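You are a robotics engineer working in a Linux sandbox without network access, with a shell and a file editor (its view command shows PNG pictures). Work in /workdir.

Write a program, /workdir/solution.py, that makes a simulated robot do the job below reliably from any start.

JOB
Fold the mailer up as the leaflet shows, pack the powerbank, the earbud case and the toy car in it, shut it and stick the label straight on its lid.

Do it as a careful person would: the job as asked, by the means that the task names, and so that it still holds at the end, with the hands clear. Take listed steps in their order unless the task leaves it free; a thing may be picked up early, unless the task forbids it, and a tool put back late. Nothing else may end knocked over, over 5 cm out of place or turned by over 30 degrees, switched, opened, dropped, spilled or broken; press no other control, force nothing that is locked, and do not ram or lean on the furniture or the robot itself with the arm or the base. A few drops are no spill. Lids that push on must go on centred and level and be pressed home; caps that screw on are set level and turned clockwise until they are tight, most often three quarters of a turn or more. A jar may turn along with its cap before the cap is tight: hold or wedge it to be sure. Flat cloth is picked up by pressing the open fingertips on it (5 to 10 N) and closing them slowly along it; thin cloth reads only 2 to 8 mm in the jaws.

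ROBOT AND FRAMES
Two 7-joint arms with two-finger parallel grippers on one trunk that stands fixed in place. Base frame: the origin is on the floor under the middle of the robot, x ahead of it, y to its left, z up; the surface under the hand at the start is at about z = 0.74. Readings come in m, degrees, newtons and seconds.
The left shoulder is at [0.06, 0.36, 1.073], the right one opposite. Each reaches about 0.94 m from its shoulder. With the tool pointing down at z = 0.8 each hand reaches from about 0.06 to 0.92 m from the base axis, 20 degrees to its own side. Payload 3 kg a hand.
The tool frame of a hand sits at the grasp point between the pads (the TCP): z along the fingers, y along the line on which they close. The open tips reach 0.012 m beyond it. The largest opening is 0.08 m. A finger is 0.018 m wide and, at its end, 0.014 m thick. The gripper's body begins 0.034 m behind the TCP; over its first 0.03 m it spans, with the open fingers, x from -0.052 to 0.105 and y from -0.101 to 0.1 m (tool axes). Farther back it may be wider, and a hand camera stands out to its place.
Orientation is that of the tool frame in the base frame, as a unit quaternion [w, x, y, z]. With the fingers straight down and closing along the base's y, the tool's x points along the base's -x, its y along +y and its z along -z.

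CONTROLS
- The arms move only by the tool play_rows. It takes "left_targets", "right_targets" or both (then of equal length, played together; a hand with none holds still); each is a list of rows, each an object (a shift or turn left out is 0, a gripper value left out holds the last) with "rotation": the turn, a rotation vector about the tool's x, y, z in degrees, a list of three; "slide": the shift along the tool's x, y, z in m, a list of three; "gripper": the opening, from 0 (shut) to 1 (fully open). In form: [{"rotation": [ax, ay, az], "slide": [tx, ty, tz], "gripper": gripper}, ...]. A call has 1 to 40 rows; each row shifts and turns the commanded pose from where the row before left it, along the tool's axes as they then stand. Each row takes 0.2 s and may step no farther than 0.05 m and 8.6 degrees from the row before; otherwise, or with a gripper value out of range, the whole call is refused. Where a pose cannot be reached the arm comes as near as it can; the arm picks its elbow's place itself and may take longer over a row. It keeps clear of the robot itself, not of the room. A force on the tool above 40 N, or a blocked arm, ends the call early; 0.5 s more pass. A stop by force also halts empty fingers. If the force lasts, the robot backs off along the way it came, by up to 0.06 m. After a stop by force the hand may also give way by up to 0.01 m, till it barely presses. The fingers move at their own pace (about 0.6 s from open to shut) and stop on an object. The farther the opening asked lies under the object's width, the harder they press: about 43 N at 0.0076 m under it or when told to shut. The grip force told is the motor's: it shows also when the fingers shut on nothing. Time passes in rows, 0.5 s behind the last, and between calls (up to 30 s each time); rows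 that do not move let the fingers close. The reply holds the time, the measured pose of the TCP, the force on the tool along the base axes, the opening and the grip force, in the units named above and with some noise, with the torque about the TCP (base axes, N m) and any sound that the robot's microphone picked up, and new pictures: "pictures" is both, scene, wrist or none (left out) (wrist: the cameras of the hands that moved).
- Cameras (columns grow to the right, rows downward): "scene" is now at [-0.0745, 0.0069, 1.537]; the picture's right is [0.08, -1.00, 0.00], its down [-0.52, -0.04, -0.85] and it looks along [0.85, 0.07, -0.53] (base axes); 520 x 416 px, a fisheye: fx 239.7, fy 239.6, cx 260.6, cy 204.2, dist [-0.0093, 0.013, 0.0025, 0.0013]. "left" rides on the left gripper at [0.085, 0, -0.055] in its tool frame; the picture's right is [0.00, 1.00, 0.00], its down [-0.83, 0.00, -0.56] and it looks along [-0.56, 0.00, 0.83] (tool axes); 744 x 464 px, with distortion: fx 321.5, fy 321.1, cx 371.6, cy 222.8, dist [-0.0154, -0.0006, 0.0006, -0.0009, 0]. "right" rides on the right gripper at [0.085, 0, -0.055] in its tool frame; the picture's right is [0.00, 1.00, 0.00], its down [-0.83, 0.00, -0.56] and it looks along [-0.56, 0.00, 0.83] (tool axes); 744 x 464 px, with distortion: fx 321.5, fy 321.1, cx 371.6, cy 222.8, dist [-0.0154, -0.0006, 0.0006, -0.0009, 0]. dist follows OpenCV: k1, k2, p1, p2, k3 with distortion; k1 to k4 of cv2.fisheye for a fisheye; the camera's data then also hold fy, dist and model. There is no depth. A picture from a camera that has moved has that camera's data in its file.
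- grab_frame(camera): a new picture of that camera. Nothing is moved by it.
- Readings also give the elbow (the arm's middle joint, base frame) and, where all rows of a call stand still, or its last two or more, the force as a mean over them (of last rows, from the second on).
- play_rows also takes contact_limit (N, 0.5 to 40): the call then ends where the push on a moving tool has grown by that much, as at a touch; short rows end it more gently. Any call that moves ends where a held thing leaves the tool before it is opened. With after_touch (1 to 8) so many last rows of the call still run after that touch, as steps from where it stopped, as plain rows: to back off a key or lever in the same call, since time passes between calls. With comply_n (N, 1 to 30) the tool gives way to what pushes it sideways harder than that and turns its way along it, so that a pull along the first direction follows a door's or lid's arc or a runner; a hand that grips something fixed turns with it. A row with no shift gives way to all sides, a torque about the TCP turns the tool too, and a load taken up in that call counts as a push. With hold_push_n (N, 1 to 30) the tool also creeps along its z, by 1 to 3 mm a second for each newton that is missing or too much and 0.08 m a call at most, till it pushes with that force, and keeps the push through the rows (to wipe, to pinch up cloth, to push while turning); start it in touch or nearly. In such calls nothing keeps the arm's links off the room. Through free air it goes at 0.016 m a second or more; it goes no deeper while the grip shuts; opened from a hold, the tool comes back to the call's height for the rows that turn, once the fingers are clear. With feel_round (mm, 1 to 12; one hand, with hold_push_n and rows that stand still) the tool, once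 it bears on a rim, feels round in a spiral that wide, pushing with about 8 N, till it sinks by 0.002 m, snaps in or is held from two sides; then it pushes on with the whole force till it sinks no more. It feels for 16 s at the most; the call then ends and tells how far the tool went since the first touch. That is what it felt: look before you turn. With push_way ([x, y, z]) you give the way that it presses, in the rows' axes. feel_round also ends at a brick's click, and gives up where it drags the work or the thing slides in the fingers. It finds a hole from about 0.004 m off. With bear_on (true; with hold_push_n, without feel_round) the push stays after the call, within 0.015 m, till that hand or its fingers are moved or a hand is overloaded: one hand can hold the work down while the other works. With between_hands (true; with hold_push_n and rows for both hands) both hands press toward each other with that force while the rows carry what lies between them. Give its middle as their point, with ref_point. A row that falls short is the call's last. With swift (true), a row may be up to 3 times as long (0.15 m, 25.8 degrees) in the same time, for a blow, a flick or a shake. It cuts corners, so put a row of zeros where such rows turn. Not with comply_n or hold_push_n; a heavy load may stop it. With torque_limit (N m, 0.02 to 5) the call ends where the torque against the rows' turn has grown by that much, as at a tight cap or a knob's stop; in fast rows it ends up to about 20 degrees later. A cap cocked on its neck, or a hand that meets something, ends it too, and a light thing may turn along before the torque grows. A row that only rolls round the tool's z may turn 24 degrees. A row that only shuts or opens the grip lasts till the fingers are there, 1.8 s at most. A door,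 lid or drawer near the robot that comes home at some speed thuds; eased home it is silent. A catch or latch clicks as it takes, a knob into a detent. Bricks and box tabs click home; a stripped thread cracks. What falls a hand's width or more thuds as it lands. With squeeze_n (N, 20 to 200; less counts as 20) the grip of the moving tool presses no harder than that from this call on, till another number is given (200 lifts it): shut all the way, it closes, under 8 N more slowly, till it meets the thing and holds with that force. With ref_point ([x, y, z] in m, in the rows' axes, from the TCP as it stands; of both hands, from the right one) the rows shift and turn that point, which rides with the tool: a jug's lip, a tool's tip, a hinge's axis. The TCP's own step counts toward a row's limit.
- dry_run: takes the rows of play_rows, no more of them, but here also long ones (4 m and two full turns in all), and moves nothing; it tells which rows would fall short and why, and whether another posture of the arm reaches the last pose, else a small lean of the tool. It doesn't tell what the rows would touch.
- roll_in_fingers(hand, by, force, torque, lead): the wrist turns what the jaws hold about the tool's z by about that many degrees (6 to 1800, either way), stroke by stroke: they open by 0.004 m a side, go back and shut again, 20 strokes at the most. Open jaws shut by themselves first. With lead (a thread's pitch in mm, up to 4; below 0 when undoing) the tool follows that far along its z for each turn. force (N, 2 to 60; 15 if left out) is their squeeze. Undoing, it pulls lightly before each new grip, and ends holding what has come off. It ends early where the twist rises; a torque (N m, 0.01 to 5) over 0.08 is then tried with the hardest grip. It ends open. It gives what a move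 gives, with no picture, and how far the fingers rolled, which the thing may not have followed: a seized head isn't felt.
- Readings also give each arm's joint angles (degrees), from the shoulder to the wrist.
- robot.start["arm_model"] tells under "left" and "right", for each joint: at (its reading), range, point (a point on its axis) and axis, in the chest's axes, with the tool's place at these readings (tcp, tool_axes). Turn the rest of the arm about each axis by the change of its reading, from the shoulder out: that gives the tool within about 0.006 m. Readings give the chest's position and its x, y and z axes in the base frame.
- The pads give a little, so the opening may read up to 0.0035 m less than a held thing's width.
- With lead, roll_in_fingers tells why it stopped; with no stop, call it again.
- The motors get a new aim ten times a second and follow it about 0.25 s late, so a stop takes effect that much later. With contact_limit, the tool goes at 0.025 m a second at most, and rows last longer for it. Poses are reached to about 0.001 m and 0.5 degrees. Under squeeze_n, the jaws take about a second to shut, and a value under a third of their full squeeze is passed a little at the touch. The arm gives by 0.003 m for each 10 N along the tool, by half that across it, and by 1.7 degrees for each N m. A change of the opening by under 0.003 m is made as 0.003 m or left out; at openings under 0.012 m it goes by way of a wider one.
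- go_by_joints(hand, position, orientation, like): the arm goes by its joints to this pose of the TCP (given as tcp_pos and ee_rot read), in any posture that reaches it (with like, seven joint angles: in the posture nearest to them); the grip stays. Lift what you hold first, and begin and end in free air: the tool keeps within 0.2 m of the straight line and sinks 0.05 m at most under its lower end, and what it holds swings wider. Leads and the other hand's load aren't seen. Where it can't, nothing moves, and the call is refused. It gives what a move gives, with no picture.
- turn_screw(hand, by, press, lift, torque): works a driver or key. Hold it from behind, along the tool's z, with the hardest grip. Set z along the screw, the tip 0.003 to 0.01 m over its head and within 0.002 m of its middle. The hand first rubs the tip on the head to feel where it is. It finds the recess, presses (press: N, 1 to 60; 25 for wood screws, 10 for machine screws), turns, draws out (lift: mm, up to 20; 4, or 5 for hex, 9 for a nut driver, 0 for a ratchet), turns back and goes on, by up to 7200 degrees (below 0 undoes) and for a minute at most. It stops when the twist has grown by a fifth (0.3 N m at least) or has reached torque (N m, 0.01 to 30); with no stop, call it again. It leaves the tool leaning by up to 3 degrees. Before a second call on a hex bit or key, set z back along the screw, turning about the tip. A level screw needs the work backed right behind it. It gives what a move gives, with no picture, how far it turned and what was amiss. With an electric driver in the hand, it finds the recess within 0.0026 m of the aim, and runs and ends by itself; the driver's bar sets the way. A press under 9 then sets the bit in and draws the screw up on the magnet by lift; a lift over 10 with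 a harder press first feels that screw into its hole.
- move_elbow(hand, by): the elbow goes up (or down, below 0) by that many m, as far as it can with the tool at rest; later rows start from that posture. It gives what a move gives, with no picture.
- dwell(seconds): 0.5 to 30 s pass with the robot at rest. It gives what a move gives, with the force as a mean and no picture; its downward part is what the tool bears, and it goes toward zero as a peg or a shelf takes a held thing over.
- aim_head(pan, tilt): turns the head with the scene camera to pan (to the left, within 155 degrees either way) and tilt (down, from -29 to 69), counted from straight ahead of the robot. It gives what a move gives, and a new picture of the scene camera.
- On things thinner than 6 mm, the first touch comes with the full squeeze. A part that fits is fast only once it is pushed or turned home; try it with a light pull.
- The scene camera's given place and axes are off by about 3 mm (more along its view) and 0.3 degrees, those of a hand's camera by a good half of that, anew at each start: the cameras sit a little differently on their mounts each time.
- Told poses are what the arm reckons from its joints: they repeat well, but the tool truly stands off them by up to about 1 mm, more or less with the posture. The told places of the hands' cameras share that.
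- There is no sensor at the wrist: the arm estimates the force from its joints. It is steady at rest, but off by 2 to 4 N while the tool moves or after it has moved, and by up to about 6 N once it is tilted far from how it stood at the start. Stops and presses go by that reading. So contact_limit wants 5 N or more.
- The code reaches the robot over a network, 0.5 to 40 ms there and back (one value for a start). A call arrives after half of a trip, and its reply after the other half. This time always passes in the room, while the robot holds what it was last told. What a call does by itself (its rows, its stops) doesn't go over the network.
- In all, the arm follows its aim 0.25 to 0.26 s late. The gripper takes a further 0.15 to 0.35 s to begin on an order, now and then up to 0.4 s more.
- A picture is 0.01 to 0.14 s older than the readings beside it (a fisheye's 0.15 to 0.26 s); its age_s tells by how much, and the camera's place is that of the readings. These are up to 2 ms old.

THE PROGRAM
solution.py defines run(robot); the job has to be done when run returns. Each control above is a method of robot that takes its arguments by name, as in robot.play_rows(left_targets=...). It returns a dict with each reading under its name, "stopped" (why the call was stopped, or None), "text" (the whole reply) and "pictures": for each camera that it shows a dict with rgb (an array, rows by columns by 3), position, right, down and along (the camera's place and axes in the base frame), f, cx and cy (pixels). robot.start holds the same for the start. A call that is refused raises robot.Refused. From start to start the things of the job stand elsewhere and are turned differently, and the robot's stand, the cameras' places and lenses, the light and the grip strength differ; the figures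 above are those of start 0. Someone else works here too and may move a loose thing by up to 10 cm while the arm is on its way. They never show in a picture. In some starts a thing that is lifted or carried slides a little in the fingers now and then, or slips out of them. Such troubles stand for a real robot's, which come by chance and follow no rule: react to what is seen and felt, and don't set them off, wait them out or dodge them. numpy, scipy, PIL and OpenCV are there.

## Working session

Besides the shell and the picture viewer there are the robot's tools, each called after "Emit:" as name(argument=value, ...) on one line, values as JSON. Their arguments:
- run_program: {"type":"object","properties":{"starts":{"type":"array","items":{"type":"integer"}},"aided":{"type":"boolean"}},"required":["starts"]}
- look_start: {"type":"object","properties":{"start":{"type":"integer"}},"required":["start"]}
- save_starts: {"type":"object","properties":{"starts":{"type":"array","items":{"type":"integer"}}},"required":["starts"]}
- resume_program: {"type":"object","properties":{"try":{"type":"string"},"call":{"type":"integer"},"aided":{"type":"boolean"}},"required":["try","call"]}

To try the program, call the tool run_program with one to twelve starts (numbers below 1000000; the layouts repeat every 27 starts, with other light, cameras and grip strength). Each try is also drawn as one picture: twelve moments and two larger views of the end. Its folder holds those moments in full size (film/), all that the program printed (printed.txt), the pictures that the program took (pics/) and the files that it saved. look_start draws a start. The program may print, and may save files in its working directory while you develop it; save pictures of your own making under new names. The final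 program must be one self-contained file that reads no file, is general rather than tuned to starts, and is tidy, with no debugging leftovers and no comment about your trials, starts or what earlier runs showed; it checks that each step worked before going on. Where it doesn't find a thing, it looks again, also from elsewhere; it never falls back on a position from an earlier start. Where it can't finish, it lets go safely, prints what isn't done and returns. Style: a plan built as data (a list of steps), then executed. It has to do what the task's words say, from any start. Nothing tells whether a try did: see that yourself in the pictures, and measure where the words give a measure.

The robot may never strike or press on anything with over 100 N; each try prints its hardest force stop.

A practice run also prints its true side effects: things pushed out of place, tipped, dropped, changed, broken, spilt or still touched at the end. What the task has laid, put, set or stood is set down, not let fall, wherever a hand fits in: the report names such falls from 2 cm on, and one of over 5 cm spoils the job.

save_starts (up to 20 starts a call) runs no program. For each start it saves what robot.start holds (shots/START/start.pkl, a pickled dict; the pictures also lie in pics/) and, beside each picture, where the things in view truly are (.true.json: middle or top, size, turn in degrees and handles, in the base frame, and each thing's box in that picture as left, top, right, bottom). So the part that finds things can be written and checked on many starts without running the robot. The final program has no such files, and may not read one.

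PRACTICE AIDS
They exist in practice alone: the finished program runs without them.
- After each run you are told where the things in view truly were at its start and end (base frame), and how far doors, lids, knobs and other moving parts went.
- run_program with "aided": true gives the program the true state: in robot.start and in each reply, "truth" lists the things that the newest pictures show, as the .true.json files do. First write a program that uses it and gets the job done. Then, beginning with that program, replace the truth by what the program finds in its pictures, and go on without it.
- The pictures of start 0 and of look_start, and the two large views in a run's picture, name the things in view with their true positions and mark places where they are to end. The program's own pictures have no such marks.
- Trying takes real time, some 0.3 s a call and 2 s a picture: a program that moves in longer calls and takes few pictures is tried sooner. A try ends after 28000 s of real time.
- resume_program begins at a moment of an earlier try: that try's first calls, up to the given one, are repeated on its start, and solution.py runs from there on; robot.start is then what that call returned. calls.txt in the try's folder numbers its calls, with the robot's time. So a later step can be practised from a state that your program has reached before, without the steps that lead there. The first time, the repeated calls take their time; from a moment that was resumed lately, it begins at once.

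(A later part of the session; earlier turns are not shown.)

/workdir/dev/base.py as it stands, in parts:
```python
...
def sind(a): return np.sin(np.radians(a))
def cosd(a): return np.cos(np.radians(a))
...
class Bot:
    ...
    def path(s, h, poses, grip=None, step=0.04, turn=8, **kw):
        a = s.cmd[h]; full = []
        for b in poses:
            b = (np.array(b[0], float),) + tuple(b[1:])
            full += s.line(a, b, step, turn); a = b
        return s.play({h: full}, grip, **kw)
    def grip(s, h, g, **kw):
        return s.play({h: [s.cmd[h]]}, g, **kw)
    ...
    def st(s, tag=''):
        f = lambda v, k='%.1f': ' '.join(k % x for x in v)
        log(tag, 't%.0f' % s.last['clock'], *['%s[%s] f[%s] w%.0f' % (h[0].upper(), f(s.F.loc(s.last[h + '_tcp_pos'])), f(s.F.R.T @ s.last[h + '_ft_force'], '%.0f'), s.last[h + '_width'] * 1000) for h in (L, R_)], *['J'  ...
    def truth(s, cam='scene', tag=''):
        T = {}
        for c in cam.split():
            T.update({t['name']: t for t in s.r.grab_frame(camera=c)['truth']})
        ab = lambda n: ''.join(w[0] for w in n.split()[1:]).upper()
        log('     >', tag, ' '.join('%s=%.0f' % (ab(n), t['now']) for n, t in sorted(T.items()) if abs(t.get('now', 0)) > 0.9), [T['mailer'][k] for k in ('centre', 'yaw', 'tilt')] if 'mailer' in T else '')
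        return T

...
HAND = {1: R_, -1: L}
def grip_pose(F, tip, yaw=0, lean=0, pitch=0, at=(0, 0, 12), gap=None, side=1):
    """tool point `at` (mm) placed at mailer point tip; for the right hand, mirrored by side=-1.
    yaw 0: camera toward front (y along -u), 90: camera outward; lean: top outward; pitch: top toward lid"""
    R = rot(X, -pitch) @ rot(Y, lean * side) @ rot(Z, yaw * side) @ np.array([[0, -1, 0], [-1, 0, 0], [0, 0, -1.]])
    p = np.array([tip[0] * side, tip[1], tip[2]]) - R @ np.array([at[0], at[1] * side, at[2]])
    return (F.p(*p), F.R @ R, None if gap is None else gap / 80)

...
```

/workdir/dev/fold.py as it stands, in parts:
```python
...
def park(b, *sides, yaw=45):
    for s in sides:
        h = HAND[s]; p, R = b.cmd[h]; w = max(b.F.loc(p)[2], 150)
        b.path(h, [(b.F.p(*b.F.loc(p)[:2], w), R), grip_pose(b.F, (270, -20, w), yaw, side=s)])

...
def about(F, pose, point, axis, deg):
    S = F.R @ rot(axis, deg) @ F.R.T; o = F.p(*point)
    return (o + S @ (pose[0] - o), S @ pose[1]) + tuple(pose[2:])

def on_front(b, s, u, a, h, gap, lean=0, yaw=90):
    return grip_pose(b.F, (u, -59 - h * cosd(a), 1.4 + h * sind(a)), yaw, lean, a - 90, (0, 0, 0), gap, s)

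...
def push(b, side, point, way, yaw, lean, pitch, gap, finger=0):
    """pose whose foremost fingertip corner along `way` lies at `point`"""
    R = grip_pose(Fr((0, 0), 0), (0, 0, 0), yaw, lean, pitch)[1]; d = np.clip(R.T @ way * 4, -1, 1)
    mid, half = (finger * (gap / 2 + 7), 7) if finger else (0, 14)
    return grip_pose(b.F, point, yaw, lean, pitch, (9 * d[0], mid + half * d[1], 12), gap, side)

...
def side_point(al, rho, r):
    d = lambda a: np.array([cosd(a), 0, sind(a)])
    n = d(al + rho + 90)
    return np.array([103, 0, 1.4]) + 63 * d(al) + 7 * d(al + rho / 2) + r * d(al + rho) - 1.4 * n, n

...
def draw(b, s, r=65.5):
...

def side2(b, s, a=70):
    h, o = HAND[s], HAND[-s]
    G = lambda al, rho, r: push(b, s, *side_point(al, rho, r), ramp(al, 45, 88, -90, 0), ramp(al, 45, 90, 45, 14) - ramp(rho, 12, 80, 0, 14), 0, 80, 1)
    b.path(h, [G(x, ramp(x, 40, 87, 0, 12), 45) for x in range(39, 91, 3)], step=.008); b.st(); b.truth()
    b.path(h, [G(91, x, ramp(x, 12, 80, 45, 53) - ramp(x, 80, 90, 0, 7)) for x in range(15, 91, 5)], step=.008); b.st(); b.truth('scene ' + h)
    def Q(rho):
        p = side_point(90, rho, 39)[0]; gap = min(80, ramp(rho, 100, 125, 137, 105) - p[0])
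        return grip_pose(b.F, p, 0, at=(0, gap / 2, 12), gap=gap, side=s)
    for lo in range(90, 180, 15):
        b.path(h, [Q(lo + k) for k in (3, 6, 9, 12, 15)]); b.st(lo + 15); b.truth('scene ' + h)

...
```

```bash
cd /workdir && cat dev/mock.py && cat dev/mrun.py
```

```text
"""My own rough model of the job, built from measurements; only for designing motions."""
import numpy as np, mujoco, cv2, copy, pickle
from scipy.spatial.transform import Rotation as Rot
from scipy.spatial import ConvexHull
TZ = 0.74
def prism(poly, z0=-1.4, z1=1.4): return [(x, y, z) for x, y in poly for z in (z0, z1)]
def rect(a, b, c, d): return [(a, c), (b, c), (b, d), (a, d)]
def box(x0, x1, y0, y1, z0, z1): return prism(rect(x0, x1, y0, y1), z0, z1)
def cyl(r, z0, z1, x=0, y=0): return prism([(x + r * np.cos(a), y + r * np.sin(a)) for a in np.arange(12) * np.pi / 6], z0, z1)
WING = [(0, 4), (14, 8), (27, 14), (38, 23), (47, 34), (52, 44), (54, 53), (54, 90), (0, 108)]
def panels():
    P = [('base', None, (0, 0), None, [rect(-94.5, 94.5, -59, 59)] + [r for s in (1, -1) for r in (rect(s * 99.5, s * 103, -59, 59), rect(s * 94.5, s * 99.5, -18, 18), rect(s * 94.5, s * 99.5, 44, 59), rect(s * 94.5, s * 99.5, -44, -59))], 0)]
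    for n, t in (('front', -1), ('back', 1)):
        P.append((n + ' wall', 'base', (0, 59 * t), (t, 0, 0), [rect(-100, 100, 0, 63 * t)], 200))
        for m, s in (('right', 1), ('left', -1)):
            P.append((f'{m} {n} ear', n + ' wall', (100 * s, 0), (0, -s, 0), [[(s * a, t * b) for a, b in [(0, 3), (55, 3), (55, 44.5), (30, 57.5), (0, 60)]]], 57))
    P.append(('lid', 'back wall', (0, 63), (1, 0, 0), [rect(-92, 92, 0, 114.5)], 184))
    P.append(('tuck flap', 'lid', (0, 114.5), (1, 0, 0), [[(-87, 0), (87, 0), (87, 37), (81, 51), (67, 57), (-67, 57), (-81, 51), (-87, 37)]], 174))
    for m, s in (('right', 1), ('left', -1)):
        P.append((m + ' lid wing', 'lid', (92 * s, 0), (0, -s, 0), [[(s * a, b) for a, b in WING]], 104))
        P.append((m + ' outer wall', 'base', (103 * s, 0), (0, -s, 0), [rect(0, 63 * s, -60.5, 60.5)], 121))
        P.append((m + ' wall top', m + ' outer wall', (63 * s, 0), (0, -s, 0), [rect(0, 7 * s, -56, 56)], 118))
        P.append((m + ' inner wall', m + ' wall top', (7 * s, 0), (0, -s, 0), [[(0, -56), (61 * s, -53), (61 * s, 53), (0, 56)]], 112))
    return P
HAND = {'body': [(x * a, y * b, z) for a, b, z in ((20, 100, -34), (31, 101, -75), (31, 95, -100)) for x in (1, -1) for y in (1, -1)],
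        'block': box(-52, -28, -16, 16, -80, -45), 'cam': box(70, 110, -22, 22, -90, -48), 'mount': box(25, 80, -20, 20, -105, -80),
        'link7': cyl(45, -260, -100), 'bump': box(-25, 25, -85, 0, -150, -115)}
TIP = [(x * a, y, z) for a, y, z in ((9, 0, -5.5), (9, 0, 10), (7.5, 0, 12), (7, 13, 12), (8.5, 13, 10), (9, 14, -5.5)) for x in (1, -1)]
TIP = box(-9, 9, 0, 14, -5.5, 12)
FING = [(x * a, y, z) for a, y, z in ((9, 2, -5.5), (9, 14, -5.5), (10, 24, -22), (10, 26, -34), (10, 2, -34)) for x in (1, -1)]
f3 = lambda v: ' '.join('%.6g' % x for x in np.ravel(v))
def wq(R): x, y, z, w = Rot.from_matrix(R).as_quat(); return np.array([w, x, y, z])
def qm(q): return Rot.from_quat([q[1], q[2], q[3], q[0]]).as_matrix()

class Mock:
    class Refused(Exception): pass
    def __init__(s, pose=(0.47, 0.0, -90), my=0.24 / 200, ty=13.6, keep=0.572, cap=65, mu_tip=0.8, mu_card=0.4, mu_table=0.42, items=(), latch=True, edge=0.09, feeder=None):
        s.my, s.ty, s.keep, s.cap, s.use_latch = my, ty, keep, cap, latch
        meshes = []; s.shapes = {}
        def geom(name, pts, col, **a):
            pts = np.array(pts, float) / 1000; s.shapes[name] = (pts, col)
            meshes.append(f'<mesh name="{name}" vertex="{f3(pts)}"/>')
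            lo, hi = pts.min(0), pts.max(0)
            isbox = len(pts) == 8 and all(len(set(pts[:, k])) == 2 for k in range(3))
            shape = f'type="box" pos="{f3((lo + hi) / 2)}" size="{f3((hi - lo) / 2)}"' if isbox else f'type="mesh" mesh="{name}"'
            return f'<geom name="{name}" {shape} ' + ' '.join(f'{k}="{v}"' for k, v in a.items()) + '/>'
        s.P = P = panels()
        def body(n):
            _, par, o, ax, polys, _ = next(p for p in P if p[0] == n)
            x = f'<body name="{n}" pos="{f3([pose[0], pose[1], TZ + .0014])}" euler="0 0 {pose[2]}"><freejoint/>' if par is None else \
                f'<body name="{n}" pos="{f3([o[0] / 1000, o[1] / 1000, 0])}"><joint name="{n}" axis="{f3(ax)}" damping="0.004" armature="2e-5" range="-100 178" frictionloss="0.002"/>'
            col = (150, 170, 40) if 'ear' in n else (170, 130, 60) if 'wing' in n or 'flap' in n else (110, 170, 90) if 'inner' in n else (150, 140, 30)
            for i, p in enumerate(polys): x += geom(f'{n}#{i}', prism(p), col, density=170, friction=mu_card)
            return x + ''.join(body(p[0]) for p in P if p[1] == n) + '</body>'
        world = body('base'); acts = eqs = ''
        for n, c, yaw, size in items:
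            a, b, h = np.array(size) / 2
            world += f'<body name="{n}" pos="{f3([c[0], c[1], TZ + h / 1000])}" euler="0 0 {yaw}"><freejoint/>' + geom(n + '#', box(-a, a, -b, b, -h, h), (120, 120, 240), mass=0.06, friction=.5) + '</body>'
        for h, y in (('left', .36), ('right', -.36)):
            at = f'pos="0.5 {y} 1.05" quat="0 0 1 0"'; H = h[0].upper(); col = (235, 235, 235) if h == 'left' else (190, 215, 245)
            world += f'<body name="{h}m" mocap="true" {at}><site name="{h}m"/></body><body name="{h}" {at} gravcomp="1"><joint name="{h}" type="free"/><site name="{h}"/><inertial pos="0 0 0" mass="2" diaginertia=".01 .01 .01"/>'
            for n, pts in HAND.items(): world += geom(f'{H}.{n}', pts, col, friction=.4, mass=0)
            for k in (0, 1):
                world += f'<body name="{h}f{k}" euler="0 0 {180 * k}" gravcomp="1"><joint name="{h}f{k}" type="slide" axis="0 1 0" range="0 0.04" solreflimit="0.004 1" solimplimit="0.99 0.999 0.001" damping="100" armature="1"/>' + \
                    geom(f'{H}.tip{k}', TIP, (60, 60, 60), friction=mu_tip, mass=.01, condim=4) + geom(f'{H}.fing{k}', FING, col, friction=.5, mass=.01) + '</body>'
            world += '</body>'
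            for g, kp in zip(np.eye(6), (4500, 4500, 3100, 34, 34, 34)): acts += f'<position site="{h}" refsite="{h}m" gear="{f3(g)}" kp="{kp}"/>'
            acts += f'<position name="{h}g" joint="{h}f0" kp="22000" forcerange="-86 86"/>'
            eqs += f'<joint joint1="{h}f0" joint2="{h}f1" solref="0.004 1"/>'
        for m, sg in (('right', 1), ('left', -1)):
            eqs += f'<connect name="{m}latch" body1="{m} inner wall" body2="base" anchor="{sg * 0.063} 0 0" active="false" solref="0.01 1"/>'
        table = geom('table', box((pose[0] - edge) * 1000, 1100, -700, 700, 700, 740), (150, 185, 210), friction=mu_table)
        if feeder: table += geom('feeder', np.array(box(-60, 60, -59, 59, 740, 815)) @ Rot.from_euler('z', feeder[2], degrees=True).as_matrix().T + [feeder[0] * 1000, feeder[1] * 1000, 0], (50, 50, 50))
        xml = f'''<mujoco><option timestep="0.002" iterations="30" tolerance="1e-7" integrator="implicitfast" cone="elliptic" impratio="10"/><default><geom solref="0.005 1" solimp="0.97 0.995 0.0005"/></default>
        <asset>{''.join(meshes)}</asset><worldbody>{table}{world}</worldbody><equality>{eqs}</equality><actuator>{acts}</actuator>
        <contact><exclude body1="leftf0" body2="leftf1"/><exclude body1="rightf0" body2="rightf1"/></contact></mujoco>'''
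        s.m = m = mujoco.MjModel.from_xml_string(xml); s.d = d = mujoco.MjData(m)
        s.cmd, s.g, s.gnow, s.bear = {}, {}, {}, {}
        for h in ('left', 'right'):
            a = m.joint(h).dofadr[0]; m.dof_damping[a:a + 3] = 150; m.dof_damping[a + 3:a + 6] = 1
            for k in (0, 1): d.joint(f'{h}f{k}').qpos = .04
            s.g[h] = s.gnow[h] = .04; d.actuator(h + 'g').ctrl = .04
            i = m.body(h + 'm').mocapid[0]; s.cmd[h] = (d.mocap_pos[i].copy(), qm(d.mocap_quat[i]))
        s.H = [p[0] for p in P[1:]]; s.len = np.array([p[5] for p in P[1:]], float)
        s.jid = np.array([m.joint(n).id for n in s.H]); s.qa = m.jnt_qposadr[s.jid]
        s.rest = np.zeros(len(s.H)); s.peak = np.zeros(len(s.H))
        s.gname = [m.geom(i).name for i in range(m.ngeom)]
        s.bid = {h: m.body(h).id for h in ('left', 'right')}
        s.ghand = np.array([{'L.': 1, 'R.': 2}.get(n[:2], 0) for n in s.gname])
        s.film = []; s.notes = {}; s.tag = ''; s.sound = False; s.peakf = {}
        s.tick(); s.start = s.reply(); s.start['truth'] = s.truth()
    def angles(s): return dict(zip(s.H, np.degrees(s.d.qpos[s.qa])))
    def set_fold(s, **kw):
        for n, (ang, rest, peak) in kw.items():
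            for i, k in enumerate(s.H):
                if n.replace('_', ' ') in k and (n != 'lid' or k == 'lid'): s.d.qpos[s.qa[i]] = np.radians(ang); s.rest[i] = rest; s.peak[i] = peak
    def tick(s):
        m, d = s.m, s.d
        q = np.degrees(d.qpos[s.qa]); s.peak = np.maximum(s.peak, np.abs(q))
        back = np.minimum(s.ty + (1 - s.keep) * np.maximum(s.peak - s.ty, 0), s.cap)
        s.rest = np.clip(s.rest, q - back, q + back)
        m.qpos_spring[s.qa] = np.radians(s.rest); m.jnt_stiffness[s.jid] = s.my * s.len / np.radians(back)
        for k, h in enumerate(('left', 'right')):
            s.gnow[h] += np.clip(s.g[h] - s.gnow[h], -.00067, .00067); d.ctrl[7 * k + 6] = s.gnow[h] - (0.004 if s.gnow[h] <= 0 else 0)
        mujoco.mj_step(m, d, 5)
    def forces(s, note=False):
        F = np.zeros((3, 3)); f = np.zeros(6); d = s.d
        g = d.contact.geom; hh = s.ghand[g]
        for i in np.nonzero(hh.any(1))[0]:
            mujoco.mj_contactForce(s.m, d, i, f); w = f[:3] @ d.contact.frame[i].reshape(3, 3)
            F[hh[i, 0]] -= w; F[hh[i, 1]] += w
            if note and f[0] > 0.05:
                k = tuple(sorted(s.gname[j].split('#')[0].rstrip('01') for j in g[i])); s.notes[k] = max(s.notes.get(k, 0), f[0])
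        return {'left': F[1], 'right': F[2]}
    def latches(s):
        for n, sg in (('right', 1), ('left', -1)):
            e = s.m.equality(n + 'latch').id
            if s.d.eq_active[e] or not s.use_latch: continue
            b, w = s.d.body('base'), s.d.body(n + ' inner wall')
            p = b.xmat.reshape(3, 3).T @ (w.xpos + w.xmat.reshape(3, 3) @ [sg * .063, 0, 0] - b.xpos)
            if abs(p[0] - sg * .0965) < .002 and p[2] < .0015:
                s.m.eq_data[e, 3:6] = [sg * .096, 0, 0]; s.d.eq_active[e] = 1; s.sound = True
    def aim(s, h, p, R):
        i = 0 if h == 'left' else 1
        s.d.mocap_pos[i] = p; mujoco.mju_mat2Quat(s.d.mocap_quat[i], np.ascontiguousarray(R).ravel()); s.cmd[h] = (p, R)
    def pose(s, h): return s.d.xpos[s.bid[h]].copy(), s.d.xmat[s.bid[h]].reshape(3, 3).copy()
    def settle(s, t, push={}):
        for i in range(int(t * 100)): s.beat(push)
    def beat(s, push={}):
        s.tick(); n = int(round(s.d.time * 100))
        if n % 2 == 0 or not hasattr(s, 'F'): s.F = s.forces(n % 10 == 0); s.latches()
        if n % 20 == 0: s.film.append((s.d.time, s.tag, s.d.qpos.copy()))
        for h, (nn, way) in {**s.bear, **push}.items():
            p, R = s.cmd[h]; z = R @ way; s.aim(h, p + z * np.clip((nn + s.F[h] @ z) * 0.0015, -.016, .016) * .01, R)
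        for h in s.F: s.peakf[h] = max(s.peakf.get(h, 0), np.linalg.norm(s.F[h]))
    def reply(s, stopped=None):
        r = {'stopped': stopped, 'text': (stopped or '') + ('\nsound: a click' if s.sound else ''), 'clock': s.d.time, 'pictures': {}}; F = s.forces(); s.sound = False
        r['text'] = r['text'].strip() or 'clock'
        for h in ('left', 'right'):
            p, R = s.pose(h)
            r.update({h + '_joint angles': '', h + '_ft_torque': '', h + '_tcp_pos': p.tolist(), h + '_ee_rot': wq(R).tolist(), h + '_ft_force': F[h].tolist(), h + '_width': 2 * s.d.joint(h + 'f0').qpos[0], h + '_grip_force': -s.d.actuator(h + 'g').force[0] / 2})
        return r
    def play_rows(s, left_targets=None, right_targets=None, contact_limit=None, hold_push_n=None, bear_on=False, squeeze_n=None, pictures=None, push_way=None):
        T = {h: t for h, t in (('left', left_targets), ('right', right_targets)) if t}
        n = len(next(iter(T.values()))); assert 1 <= n <= 40 and all(len(t) == n for t in T.values())
        for h, t in T.items():
            s.bear.pop(h, None)
            for r in t: assert np.linalg.norm(r.get('slide', 0)) <= .05 and np.linalg.norm(r.get('rotation', 0)) <= 8.6 and 0 <= r.get('gripper', 0) <= 1, r
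            if squeeze_n: s.m.actuator(h + 'g').forcerange[0] = -2 * np.clip(squeeze_n, 20, 43)
        push = {h: (hold_push_n, np.array(push_way or [0, 0, 1.])) for h in T} if hold_push_n else {}
        F0 = s.forces(); stop = None
        for i in range(n):
            D = {h: (s.cmd[h][1] @ np.array(t[i].get('slide', [0, 0, 0]), float), np.radians(t[i].get('rotation', [0, 0, 0]))) for h, t in T.items()}
            k = 20
            if contact_limit: k = max(k, int(max(np.linalg.norm(x[0]) for x in D.values()) / .025 * 100))
            for h, t in T.items():
                if 'gripper' in t[i]:
                    if np.linalg.norm(D[h][0]) < 1e-7 and np.linalg.norm(D[h][1]) < 1e-7: k = max(k, int(abs(t[i]['gripper'] * .04 - s.gnow[h]) / .00067) + 10)
                    s.g[h] = t[i]['gripper'] * .04
            dR = {h: Rot.from_rotvec(D[h][1] / k).as_matrix() for h in T}
            for j in range(k):
                for h in T: s.aim(h, s.cmd[h][0] + D[h][0] / k, s.cmd[h][1] @ dR[h])
                s.beat(push)
                for h in T:
                    if np.linalg.norm(s.F[h]) > 40: stop = f'stopped in row {i + 1} ({h} hand): force over 40 N'
                    elif contact_limit and np.linalg.norm(D[h][0]) > 1e-7 and -(s.F[h] - F0[h]) @ D[h][0] / np.linalg.norm(D[h][0]) > contact_limit: stop = f'stopped in row {i + 1} ({h} hand): the force on the tool changed by as much as was asked'
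                if stop: break
            if stop: break
        if stop and '40 N' in stop:
            s.bear = {}
            for h in T: s.aim(h, *s.pose(h))
        s.settle(1.0 if push else 0.5, {} if stop else push)
        if bear_on and not stop: s.bear.update(push)
        return s.reply(stop)
    def dwell(s, seconds): s.settle(seconds); return s.reply()
    def go_by_joints(s, hand, position, orientation, like=None):
        p, R = s.cmd[hand]; rv = Rot.from_matrix(R.T @ qm(orientation)).as_rotvec(); s.bear.pop(hand, None)
        for t in np.linspace(0, 1, 200): s.aim(hand, p + (np.array(position) - p) * t, R @ Rot.from_rotvec(rv * t).as_matrix()); s.beat()
        return s.dwell(.5)
    def truth(s):
        b = s.d.body('base'); R = b.xmat.reshape(3, 3)
        return [{'name': 'mailer', 'centre': b.xpos.round(4).tolist(), 'yaw': round(float(np.degrees(np.arctan2(R[1, 0], R[0, 0]))), 1), 'tilt': round(float(np.degrees(np.arccos(min(1, R[2, 2])))))}] + [{'name': 'mailer ' + n, 'now': round(float(a), 1)} for n, a in s.angles().items()]
    def grab_frame(s, camera): return {'truth': s.truth(), 'pictures': {}, 'text': '', 'stopped': None}
    def gap(s):
        """least distance between the two hands over the film since the last report"""
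        d = mujoco.MjData(s.m); best = (1, '')
        for t, tag, q in s.film[getattr(s, 'seen', 0)::2]:
            d.qpos[:] = q; mujoco.mj_kinematics(s.m, d)
            for i in np.nonzero(s.ghand == 1)[0]:
                for j in np.nonzero(s.ghand == 2)[0]:
                    if np.linalg.norm(d.geom_xpos[i] - d.geom_xpos[j]) < s.m.geom_rbound[i] + s.m.geom_rbound[j] + .06:
                        best = min(best, (mujoco.mj_geomDistance(s.m, d, i, j, .1, None), f'{s.gname[i]}-{s.gname[j]}@{t:.1f}'))
        s.seen = len(s.film); return '%.0f %s' % (best[0] * 1000, best[1])
    def arms(s):
        import arm
        d = mujoco.MjData(s.m); out = {'lim': (999, ''), 'arm': (9, ''), 'err': (0, '')}
        if not hasattr(s, 'Q'): s.Q = {h: arm.HOME[h].copy() for h in s.bid}
        for t, tag, q in s.film[getattr(s, 'seen', 0)::2]:
            d.qpos[:] = q; mujoco.mj_kinematics(s.m, d); C = {}
            for h, b in s.bid.items():
                s.Q[h], e = arm.ik(h, d.xpos[b], d.xmat[b].reshape(3, 3), s.Q[h]); mg = arm.margin(s.Q[h])
                out['lim'] = min(out['lim'], (round(mg.min()), f'{h[0]}J{mg.argmin() + 1}={s.Q[h][mg.argmin()]:.0f}@{t:.1f}')); out['err'] = max(out['err'], (round(e * 1000), f'{h[0]}@{t:.1f}'))
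                C[h] = arm.spheres(h, s.Q[h])
            g, nm = arm.gap(C['left'], C['right']); out['arm'] = min(out['arm'], (round(float(g), 3), f'{nm}@{t:.1f}'))
        return str(out)
    def report(s):
        x = ' '.join(f'{a}|{b}:{f:.1f}' for (a, b), f in s.notes.items()) + ' peak ' + str({h[0]: round(float(f)) for h, f in s.peakf.items()}) + '\n    ' + s.arms() + ' gap ' + s.gap(); s.notes = {}; s.peakf = {}; return x
    def draw(s, q=None, az=-20, el=35, size=(400, 320), scale=900, at=None, hide=()):
        d = mujoco.MjData(s.m); d.qpos[:] = s.d.qpos if q is None else q; mujoco.mj_kinematics(s.m, d)
        a, e = np.radians([az, el]); fw = np.array([np.cos(a) * np.cos(e), np.sin(a) * np.cos(e), -np.sin(e)]); rt = np.array([np.sin(a), -np.cos(a), 0]); C = np.stack([rt, np.cross(fw, rt), fw])
        c = d.body('base').xpos + d.body('base').xmat.reshape(3, 3) @ (np.array(at if at is not None else [0, 30, 70]) / 1000)
        W, H = size; im = np.full((H, W, 3), 250, np.uint8); zb = np.full((H, W), 1e9, np.float32)
        if not hasattr(s, 'faces'):
            s.faces = {}
            for n, (pts, col) in s.shapes.items():
                eq = np.unique(ConvexHull(pts).equations.round(6), axis=0); s.faces[n] = [(e[:3], pts[np.abs(pts @ e[:3] + e[3]) < 2e-5]) for e in eq]
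        for n, (pts, col) in s.shapes.items():
            if any(k in n for k in hide): continue
            b = s.m.geom(n).bodyid[0]; R = C @ d.xmat[b].reshape(3, 3); o = C @ (d.xpos[b] - c)
            for nr, v in s.faces[n]:
                nr = R @ nr
                if nr[2] > -0.02: continue
                v = (v @ R.T + o) * scale + [W / 2, H / 2, 0]
                x0, y0 = np.maximum(v[:, :2].min(0).astype(int) - 1, 0); x1, y1 = np.minimum(v[:, :2].max(0).astype(int) + 2, (W, H))
                if x1 <= x0 or y1 <= y0: continue
                poly = cv2.convexHull(((v[:, :2] - [x0, y0]) * 16).astype(np.int32)); mk = np.zeros((y1 - y0, x1 - x0), np.uint8)
                cv2.fillConvexPoly(mk, poly, 1, 8, 4); cv2.polylines(mk, [poly], True, 2, 1, 8, 4)
                z = v[0, 2] - (nr[0] * (np.arange(x0, x1)[None] - v[0, 0]) + nr[1] * (np.arange(y0, y1)[:, None] - v[0, 1])) / nr[2]; z = np.clip(z, v[:, 2].min(), v[:, 2].max())
                ok = (mk > 0) & (z < zb[y0:y1, x0:x1]); zb[y0:y1, x0:x1][ok] = z[ok]
                sh = np.array(col) * (0.6 + 0.4 * abs(nr @ [.35, .6, .72])); sub = im[y0:y1, x0:x1]; sub[ok] = sh; sub[ok & (mk == 2)] = sh * .5
        return im
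    def strip(s, path, t0=0, t1=1e9, n=12, cols=4, views=({},), tag=None, **kw):
        F = [f for f in s.film if t0 <= f[0] <= t1 and (tag is None or tag in f[1])]; ims = []
        for i in np.linspace(0, len(F) - 1, n).astype(int):
            col = [s.draw(F[i][2], **{**kw, **v}) for v in views]; cv2.putText(col[0], '%.1f %s' % F[i][:2], (4, 14), 0, .45, (0, 0, 200), 1); ims.append(np.vstack(col))
        ims += [ims[0] * 0] * (-len(ims) % cols)
        cv2.imwrite(path, np.vstack([np.hstack(ims[i:i + cols]) for i in range(0, len(ims), cols)]))
    def save(s, path): pickle.dump(s, open(path, 'wb'))
def load(path): return pickle.load(open(path, 'rb'))
"""python3 dev/mrun.py from|- step[,step] [k=v ...]"""
import sys,time,os; sys.path.insert(0,'dev')
import base, mock, pickle
base.log=print
from base import *
exec(open('dev/fold.py').read())
kw={a.split('=')[0]:eval(a.split('=',1)[1]) for a in sys.argv[3:]}
view=kw.pop('view',{})
os.makedirs('/tmp/ck',exist_ok=True)
if sys.argv[1]=='-':
    r=mock.Mock(**kw); b=Bot(r); b.F=Fr(kw.get('pose',[0.47,0]),-90)
else:
    b=pickle.load(open(f'/tmp/ck/{sys.argv[1]}.pkl','rb')); r=b.r
t0=r.d.time
for n in sys.argv[2].split(';'):
    print('==',n); r.tag=n.split('(')[0]; t=time.time()
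    T=r.truth()[0]; b.F=frame(T)
    eval(n if '(' in n else n+'(b)'); print('   ',r.report(),'%.0fs'%(time.time()-t))
    pickle.dump(b,open(f'/tmp/ck/{r.tag}.pkl','wb'))
r.strip('v/a.png',**{'t0':t0+3,'n':16,'scale':750,'size':(400,300),**view})
```

```bash
cd /workdir && ls v runs/028_start25 runs/028_start25/film start0 start0/pics && ./last 200 | tail -60
```

```text
runs/028_start25:
calls.txt
film
film.png
log.txt
pics
printed.txt
solution.py

runs/028_start25/film:
00_122s.png
01_147s.png
02_174s.png
03_220s.png
04_235s.png
05_260s.png
06_275s.png
07_289s.png
08_296s.png
09_302s.png
10_310s.png
11_317s.png

start0:
pics

start0/pics:
000_left.json
000_left.png
000_right.json
000_right.png
000_scene.json
000_scene.png

v:
a.png
all0.png
b.png
/workdir/runs/028_start25
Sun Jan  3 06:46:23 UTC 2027
== shift(b,.425,.11)
     >  LFE=75 RBE=73 RFE=75 [[0.441, 0.03, 0.742], -90.0, 0]
     >  LBE=74 LFE=75 RBE=73 RFE=75 [[0.426, 0.11, 0.742], -90.0, 0]
== side1(b,1)
     >  LBE=74 LFE=75 RBE=73 RFE=75 [[0.426, 0.11, 0.742], -90.0, 0]
 t260 L[-32.4 -60.6 62.7] f[1 -1 1] w3 R[261.1 -47.2 21.5] f[-0 1 0] w80 Jl[60 27 -39 139 -119 -26 58] Jr[43 22 -20 151 107 50 13]
     >  BW=56 FW=87 LBE=74 LFE=75 LOW=8 RBE=73 RFE=75 [[0.427, 0.112, 0.756], -90.0, 8]
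 t263 L[-24.6 -59.5 52.3] f[-1 -0 3] w3 R[233.3 -47.3 21.9] f[2 -1 0] w80 Jl[73 36 -47 133 -126 -31 74] Jr[45 23 -17 150 110 48 14]
     >  BW=56 FW=88 LBE=74 LFE=75 RBE=73 RFE=75 RIW=4 ROW=9 RWT=5 [[0.428, 0.111, 0.741], -90.0, 0]
 t270 L[-24.8 -59.7 52.3] f[-2 -1 3] w3 R[154.9 -0.8 112.0] f[1 0 -1] w80 Jl[74 36 -47 132 -126 -31 74] Jr[61 12 -18 144 50 20 -0]
     >  BW=57 FW=88 LBE=74 LFE=75 RBE=88 RFE=89 RIW=6 ROW=87 RWT=6 [[0.427, 0.111, 0.742], -90.0, 0]
 t274 L[-24.7 -59.6 52.2] f[-1 -1 4] w3 R[211.6 -46.5 70.0] f[1 -1 0] w80 Jl[74 36 -47 132 -126 -31 74] Jr[46 14 -15 152 105 42 22]
     >  BW=57 FW=88 LBE=74 LFE=75 RBE=73 RFE=83 RIW=1 ROW=40 RWT=1 [[0.427, 0.111, 0.741], -90.0, 0]
     >  BW=57 FW=70 LBE=74 LFE=75 RBE=73 RFE=75 RIW=1 ROW=40 RWT=1 [[0.427, 0.11, 0.741], -90.0, 0]
== side2(b,1)
     >  BW=57 FW=70 LBE=74 LFE=75 RBE=73 RFE=75 RIW=1 ROW=40 RWT=1 [[0.427, 0.11, 0.741], -90.0, 0]
 t289 L[-84.6 -59.4 51.7] f[1 -0 -1] w3 R[149.4 0.7 113.9] f[1 -0 -1] w80 Jl[28 23 -9 137 -151 -18 82] Jr[63 13 -19 143 43 21 4]
     >  FW=88 LBE=74 LFE=75 RBE=90 RFE=90 RIW=5 ROW=90 RWT=6 [[0.428, 0.111, 0.742], -90.0, 0]
 t292 L[-84.9 -59.4 51.6] f[0 -0 -2] w3 R[97.1 0.2 83.6] f[2 -1 5] w80 Jl[28 23 -9 137 -151 -18 82] Jr[73 24 -26 132 22 28 30]
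     >  FW=87 LBE=74 LFE=75 RBE=96 RFE=90 RIW=55 ROW=90 RWT=35 [[0.429, 0.112, 0.742], -90.0, 0]
105 t294 L[-84.5 -59.2 51.6] f[-1 1 -1] w3 R[93.6 0.6 76.5] f[4 -2 10] w71 Jl[28 23 -9 137 -151 -18 82] Jr[72 25 -24 131 24 27 28]
     >  FW=87 LBE=74 LFE=75 RBE=94 RFE=90 RIW=77 ROW=90 RWT=23 [[0.43, 0.111, 0.741], -90.0, 0]
120 t296 L[-84.3 -59.3 51.6] f[1 1 -1] w3 R[84.5 0.6 69.0] f[2 -2 15] w49 Jl[28 23 -9 137 -151 -18 82] Jr[72 27 -23 130 24 26 29]
     >  BW=60 FW=87 LBE=74 LFE=75 RBE=92 RFE=91 RIW=99 ROW=90 RWT=12 [[0.43, 0.111, 0.741], -90.0, 0]
135 t297 L[-84.2 -59.3 51.5] f[4 1 -1] w3 R[83.0 0.9 61.4] f[1 -4 18] w42 Jl[28 23 -9 137 -151 -18 82] Jr[71 28 -22 129 25 26 28]
     >  BW=60 FW=87 LBE=74 LFE=75 RBE=90 RFE=90 RIW=105 ROW=90 RWT=15 [[0.43, 0.111, 0.741], -90.0, 0]
150 t299 L[-84.2 -59.4 51.5] f[2 1 -1] w3 R[83.6 1.2 59.4] f[-2 -6 31] w40 Jl[28 23 -9 137 -151 -17 82] Jr[72 28 -23 129 27 26 26]
     >  BW=61 FW=87 LBE=74 LFE=75 RBE=90 RFE=90 RIW=107 ROW=90 RWT=16 [[0.43, 0.111, 0.741], -90.0, 0]
165 t301 L[-84.2 -59.4 51.5] f[4 1 -2] w3 R[83.7 1.2 58.2] f[-10 -6 37] w40 Jl[28 23 -9 137 -151 -17 82] Jr[71 28 -22 130 28 25 26]
     >  BW=62 FW=87 LBE=74 LFE=75 RBE=90 RFE=90 RIW=107 ROW=90 RWT=17 [[0.43, 0.111, 0.741], -90.0, 0]
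  ! ['stopped in row 3 (right hand): the force on the tool passed its limit at 43 N (the readings are from after the stop); the commanded pose is now the measured one']
180 t302 L[-84.5 -59.6 51.5] f[-0 0 0] w3 R[83.3 2.0 60.6] f[1 -0 3] w50 Jl[28 23 -9 137 -151 -17 82] Jr[70 28 -22 130 29 24 25]
     >  BW=62 FW=87 LBE=74 LFE=75 RBE=90 RFE=90 RIW=101 ROW=90 RWT=19 [[0.429, 0.111, 0.741], -90.0, 0]
== side3(b,1)
     >  BW=62 FW=87 LBE=74 LFE=75 RBE=90 RFE=90 RIW=101 ROW=90 RWT=19 [[0.429, 0.111, 0.742], -90.0, 0]
     >  BW=62 FW=87 LBE=74 LFE=75 RBE=90 RFE=90 RIW=108 ROW=90 RWT=15 [[0.429, 0.111, 0.741], -90.0, 0]
     >  BW=62 FW=87 LBE=74 LFE=75 RBE=90 RFE=90 RIW=100 ROW=89 RWT=20 [[0.429, 0.11, 0.742], -90.0, 0]
     >  FW=87 LBE=74 LFE=75 LOW=1 RBE=73 RFE=84 RIW=64 ROW=51 RWT=21 [[0.429, 0.11, 0.743], -90.0, 1]
     >  BW=62 FW=72 LBE=74 LFE=75 RIW=64 RWT=21 [[0.429, 0.11, 0.741], -90.0, 0]
```

View /workdir/start0/pics/000_scene.png

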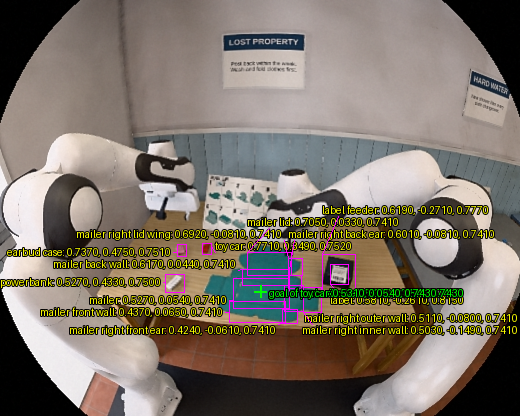

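View /workdir/runs/028_start25/film.png

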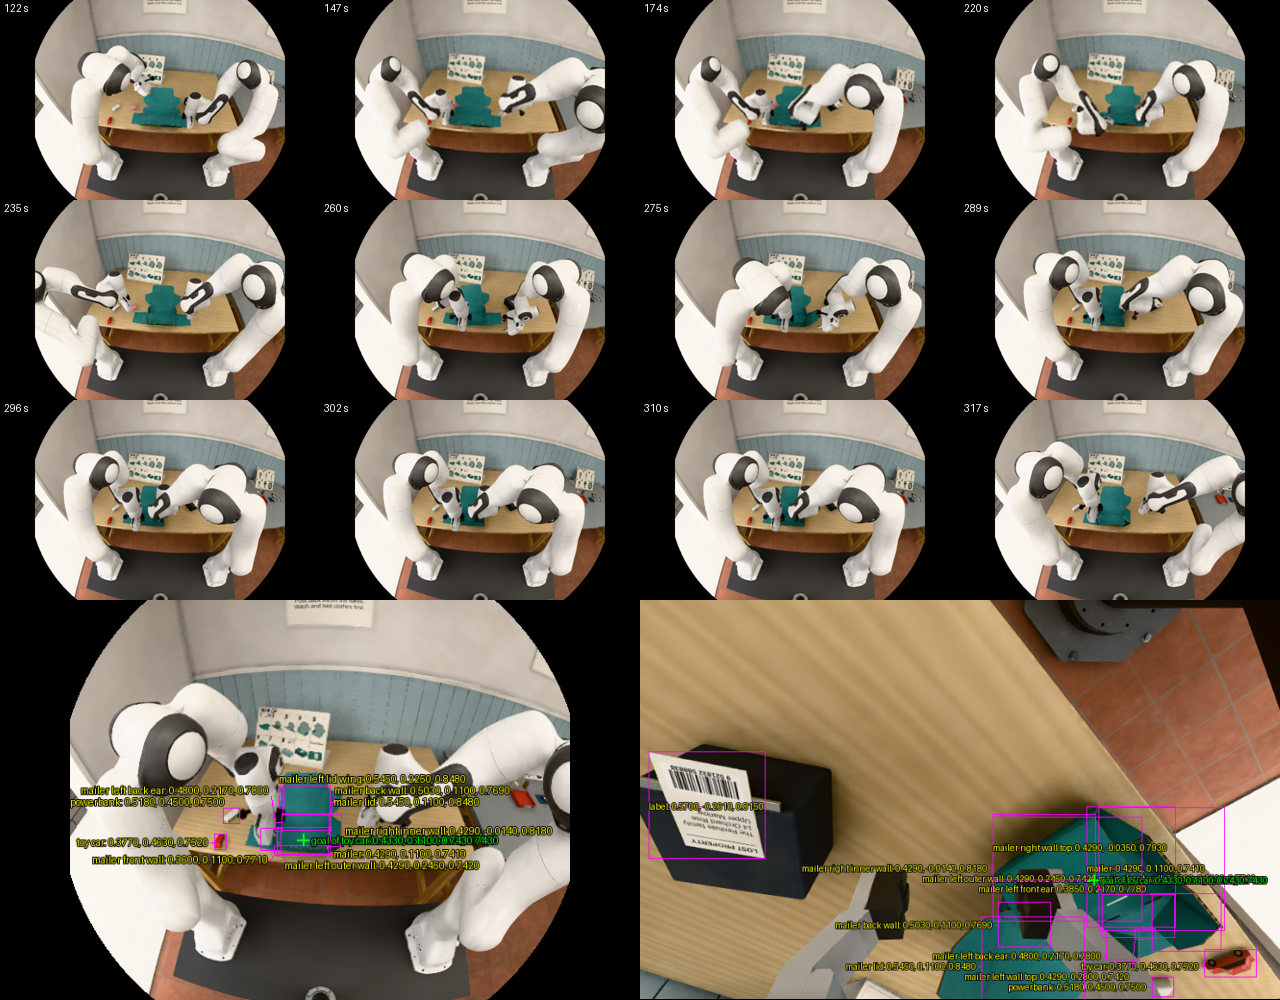

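```bash
cd /workdir && python3 - <<'E'
import re
s=open('dev/fold.py').read()
a=s.index('def draw'); b=s.index('def side2')
s=s[:a]+'''def draw(b, s, a=70, r=65.5):
    h, o = HAND[s], HAND[-s]
    P = lambda a, h, gap: on_front(b, -s, 30, a, h, gap)
    park(b, -s)
    D = lambda t, up=0: grip_pose(b.F, (112, 59 + r * cosd(t) - 14, 1.4 + r * sind(t) + up), -90, 76, 0, (-9, 0, 3), 0, s)
    b.path(h, [grip_pose(b.F, (200, -60, 130), 0, 10, side=s), D(90, 50)[:0] + grip_pose(b.F, (150, 0, 90), -90, 76, 0, (-9, 0, 3), 0, s)])
    b.path(o, [P(a, 130, 30), P(a, 85, 30)]); b.path(o, [P(a, 52, 30)], step=.01); b.grip(o, 0)
    b.path(o, [P(x, 51.5, 0) for x in range(a, 94, 3)]); b.st(); b.truth()
    b.path(h, [D(98, 8)], step=.01)
    b.path(h, [D(t) for t in range(98, 134, 1)], step=.002); b.st(); b.truth()
    b.path(h, [D(133.4, -5)], step=.001); b.st(); b.truth()
    b.grip(o, 30 / 80); b.path(o, [P(90, 85, 30), P(70, 130, 30)]); b.st(); b.truth()
    b.path(o, [grip_pose(b.F, (250, -30, 130), 0, 10, side=-s), push(b, -s, *side_point(25, 0, 70), -90, 45, 0, 80, 1), push(b, -s, *side_point(25, 0, 45), -90, 45, 0, 80, 1)])

'''+s[b:]
open('dev/fold.py','w').write(s)
E
ls /tmp/ck; python3 dev/mrun.py side1 "draw(b,-1);side2(b,1)" "view=dict(el=30,az=0,scale=900)"
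```

```text
back.pkl
back0.pkl
back1.pkl
back2.pkl
back3.pkl
draw.pkl
ears.pkl
flap.pkl
front1.pkl
front2.pkl
shift.pkl
side1.pkl
side2.pkl
side3.pkl
tilt_test.pkl
== draw(b,-1)
 t282 L[-150.7 -0.0 99.5] f[0 0 0] w-0 R[30.0 -58.2 53.4] f[-0 -0 1] w2
     >  BW=67 FW=91 LBE=82 LFE=85 RBE=82 RFE=88 ROW=40 [[0.4245, 0.1102, 0.7414], -90.1, 0]
 t292 L[-113.3 1.4 61.9] f[-1 5 14] w-0 R[30.2 -57.9 53.1] f[1 1 1] w2
     >  BW=92 FW=91 LBE=84 LFE=84 RBE=89 RFE=88 ROW=40 [[0.4251, 0.1092, 0.7414], -90.5, 0]
 t294 L[-114.2 1.2 61.5] f[-2 5 35] w-0 R[30.1 -57.6 53.2] f[1 2 1] w2
     >  BW=92 FW=91 LBE=83 LFE=83 RBE=89 RFE=88 ROW=40 [[0.4249, 0.1092, 0.7415], -90.5, 0]
 t296 L[-114.4 1.0 61.4] f[-3 4 35] w-0 R[30.0 -103.5 123.6] f[0 0 0] w30
     >  BW=92 FW=92 LBE=83 LFE=83 RBE=89 RFE=89 ROW=40 [[0.4249, 0.1092, 0.7419], -90.5, 0]
    R.tip|front wall:17.3 L.body|left lid wing:3.4 L.tip|left back ear:19.7 L.tip|left front ear:24.4 peak {'l': 36, 'r': 3}
    {'lim': (0, 'lJ4=174@271.4'), 'arm': (0.118, 'body-block@283.8'), 'err': (7, 'l@271.8')} gap 100 L.body-R.block@283.4 4s
== side2(b,1)
 t307 L[-115.8 -0.4 61.4] f[-3 3 35] w-0 R[150.0 0.1 114.5] f[2 1 1] w80
     >  BW=92 FW=92 LBE=83 LFE=83 LOW=1 RBE=90 RFE=90 RIW=7 RLW=-1 ROW=88 RWT=7 [[0.4243, 0.1089, 0.7432], -90.6, 1]
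 t310 L[-115.5 -0.5 61.5] f[-2 2 35] w-0 R[97.3 -0.0 82.6] f[-0 -0 2] w80
     >  BW=92 FW=92 LBE=82 LFE=83 RBE=90 RFE=90 RIW=20 ROW=89 RWT=68 [[0.4242, 0.1089, 0.7414], -90.6, 0]
105 t312 L[-115.6 -0.5 61.5] f[-2 2 35] w-0 R[95.1 -0.0 73.0] f[1 -0 3] w71
     >  BW=92 FW=92 LBE=82 LFE=82 RBE=90 RFE=90 RIW=22 ROW=87 RWT=80 [[0.4241, 0.1088, 0.7414], -90.6, 0]
120 t313 L[-115.6 -0.6 61.5] f[-2 2 35] w-0 R[87.1 -0.0 62.7] f[1 -0 3] w49
     >  BW=92 FW=92 LBE=82 LFE=82 RBE=90 RFE=90 RIW=23 ROW=84 RWT=94 [[0.4241, 0.1088, 0.7414], -90.6, 0]
135 t315 L[-115.7 -0.6 61.5] f[-3 2 35] w-0 R[89.0 -0.0 56.2] f[11 -0 11] w38
     >  BW=92 FW=92 LBE=82 LFE=82 RBE=90 RFE=90 RIW=34 ROW=86 RWT=95 [[0.4241, 0.1089, 0.7414], -90.6, 0]
150 t316 L[-115.6 -0.6 61.5] f[-2 2 35] w-0 R[91.0 -0.0 47.4] f[3 -0 7] w30
     >  BW=92 FW=92 LBE=82 LFE=83 RBE=90 RFE=90 RIW=48 ROW=88 RWT=98 [[0.4241, 0.1089, 0.7414], -90.6, 0]
165 t318 L[-115.7 -0.6 61.5] f[-3 2 35] w-0 R[95.0 -0.0 41.8] f[1 -0 5] w21
     >  BW=92 FW=92 LBE=82 LFE=83 RBE=90 RFE=90 RIW=58 ROW=89 RWT=104 [[0.4241, 0.1089, 0.7414], -90.6, 0]
180 t319 L[-115.7 -0.6 61.5] f[-3 2 35] w-0 R[99.4 -0.0 40.1] f[-2 -0 8] w12
     >  BW=92 FW=92 LBE=82 LFE=82 RBE=90 RFE=90 RIW=78 ROW=89 RWT=98 [[0.4241, 0.1089, 0.7414], -90.6, 0]
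    L.tip|left front ear:23.6 L.tip|left back ear:18.6 R.tip|right inner wall:5.8 R.tip|right outer wall:8.6 peak {'l': 38, 'r': 22}
    {'lim': (22, 'rJ4=152@302.2'), 'arm': (0.119, 'cam-body@313.0'), 'err': (0, 'r@319.0')} gap 100 L.body-R.body@312.2 3s
```

```bash
cd /workdir && python3 - <<'E'
import re
s=open('dev/fold.py').read()
s=s.replace('''    D = lambda t, up=0: grip_pose(b.F, (112, 59 + r * cosd(t) - 14, 1.4 + r * sind(t) + up), -90, 76, 0, (-9, 0, 3), 0, s)
    b.path(h, [grip_pose(b.F, (200, -60, 130), 0, 10, side=s), D(90, 50)[:0] + grip_pose(b.F, (150, 0, 90), -90, 76, 0, (-9, 0, 3), 0, s)])
''','''    W = lambda u, v, w: about(b.F, grip_pose(b.F, (u, v, w), -90, 77, 0, (-9, 0, 3), 0, s), (u * s, v, w), Z, -8 * s)
    D = lambda t, up=0: W(111, 59 + r * cosd(t) - 14, 1.4 + r * sind(t) + up)
    b.path(h, [grip_pose(b.F, (200, -20, 130), 0, 10, side=s), W(170, 0, 90)]); b.st()
''').replace("D(133.4, -5)","D(133.4, -1.5)").replace("b.path(h, [D(98, 8)], step=.01)","b.path(h, [D(98, 8)], step=.01); b.st()")
open('dev/fold.py','w').write(s)
E
python3 dev/mrun.py side1 "draw(b,-1);side2(b,1);side3(b,1)" "view=dict(el=30,az=0,scale=900)" | grep -v '^1[0-6]' | cut -c1-200; dev/mk "draw(b,-1);side2(b,1);side3(b,1)"
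```

```text
== draw(b,-1)
 t276 L[-170.9 -0.1 99.4] f[0 0 0] w-0 R[270.0 -20.0 162.0] f[0 0 0] w80
 t282 L[-170.9 -0.1 99.4] f[0 0 0] w-0 R[30.0 -58.2 53.4] f[-0 -0 1] w2
     >  BW=67 FW=91 LBE=82 LFE=85 RBE=82 RFE=88 ROW=40 [[0.4245, 0.1102, 0.7414], -90.1, 0]
 t284 L[-111.9 35.8 83.7] f[0 0 0] w-0 R[30.0 -58.2 53.3] f[-0 -0 1] w2
 t293 L[-112.3 0.1 62.2] f[-0 -0 15] w-0 R[30.0 -58.2 53.1] f[-0 -0 1] w2
     >  BW=92 FW=91 LBE=82 LFE=85 RBE=89 RFE=88 ROW=40 [[0.4246, 0.1102, 0.7414], -90.1, 0]
 t294 L[-112.5 -0.8 61.5] f[-0 -3 20] w-0 R[30.0 -58.2 53.1] f[-0 -0 1] w2
     >  BW=92 FW=91 LBE=82 LFE=85 RBE=89 RFE=88 ROW=40 [[0.4246, 0.1102, 0.7414], -90.1, 0]
 t296 L[-112.7 -1.1 61.4] f[-1 -4 20] w-0 R[30.0 -103.5 123.6] f[0 0 0] w30
     >  BW=92 FW=91 LBE=82 LFE=84 RBE=89 RFE=88 ROW=40 [[0.4247, 0.1102, 0.7415], -90.1, 0]
    R.tip|front wall:11.9 L.tip|left back ear:19.0 L.tip|left front ear:6.2 peak {'l': 21, 'r': 2}
    {'lim': (3, 'lJ4=171@271.4'), 'arm': (0.105, 'body-block@284.2'), 'err': (0, 'r@301.4')} gap 100 L.body-R.block@283.8 3s
== side2(b,1)
 t306 L[-112.9 -1.5 61.0] f[-1 -5 18] w-0 R[149.9 0.1 114.5] f[2 0 1] w80
     >  BW=92 FW=91 LBE=83 LFE=80 RBE=90 RFE=90 RIW=7 RLW=-1 ROW=88 RWT=8 [[0.4248, 0.1102, 0.7428], -90.3, 1]
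 t310 L[-112.8 -1.4 60.9] f[-1 -4 17] w-0 R[97.4 0.0 82.6] f[-0 0 2] w80
     >  BW=92 FW=91 LBE=82 LFE=78 RBE=90 RFE=90 RIW=18 ROW=89 RWT=71 [[0.4251, 0.1103, 0.7414], -90.4, 0]
     >  BW=92 FW=91 LBE=82 LFE=77 RBE=90 RFE=90 RIW=18 ROW=86 RWT=84 [[0.4251, 0.1103, 0.7414], -90.4, 0]
     >  BW=92 FW=91 LBE=82 LFE=76 RBE=90 RFE=90 RIW=18 ROW=85 RWT=98 [[0.4251, 0.1103, 0.7414], -90.4, 0]
     >  BW=92 FW=91 LBE=82 LFE=76 RBE=90 RFE=90 RIW=18 ROW=89 RWT=109 [[0.4252, 0.1104, 0.7414], -90.4, 0]
     >  BW=92 FW=91 LBE=82 LFE=75 RBE=90 RFE=90 RIW=34 ROW=89 RWT=111 [[0.4252, 0.1104, 0.7414], -90.5, 0]
     >  BW=92 FW=91 LBE=82 LFE=75 RBE=90 RFE=90 RIW=51 ROW=89 RWT=110 [[0.4252, 0.1104, 0.7414], -90.5, 0]
180 t319 L[-112.7 -1.6 60.7] f[-1 -5 16] w-0 R[99.1 0.0 39.9] f[-3 0 8] w12
     >  BW=92 FW=91 LBE=82 LFE=74 RBE=90 RFE=90 RIW=78 ROW=89 RWT=99 [[0.4253, 0.1104, 0.7414], -90.5, 0]
    L.tip|left front ear:5.4 L.tip|left back ear:16.0 R.tip|right inner wall:14.1 R.tip|right outer wall:7.2 peak {'l': 20, 'r': 13}
    {'lim': (22, 'rJ4=152@302.0'), 'arm': (0.115, 'cam-body@313.6'), 'err': (0, 'r@318.8')} gap 100 L.body-R.body@312.0 3s
== side3(b,1)
     >  BW=92 FW=91 LBE=82 LFE=74 RBE=90 RFE=90 RIW=74 ROW=89 RWT=100 [[0.4253, 0.1104, 0.7414], -90.5, 0]
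     >  BW=92 FW=90 LBE=82 LFE=74 RBE=90 RFE=90 RIW=63 ROW=88 RWT=94 [[0.4253, 0.1104, 0.7414], -90.5, 0]
     >  BW=92 FW=90 LBE=82 LFE=72 RBE=89 RFE=88 RIW=37 ROW=43 RWT=56 [[0.426, 0.1099, 0.7417], -90.3, 0]
     >  BW=66 FW=74 LBE=82 LFE=84 RBE=82 RFE=85 RIW=37 ROW=43 RWT=56 [[0.426, 0.1098, 0.7414], -90.4, 0]
    L.tip|left front ear:6.4 L.tip|left back ear:14.6 R.tip|right inner wall:3.8 peak {'l': 17, 'r': 5}
    {'lim': (18, 'rJ4=156@324.0'), 'arm': (0.126, 'cam-body@321.2'), 'err': (0, 'r@325.2')} gap 100 L.body-R.body@319.2 1s
```

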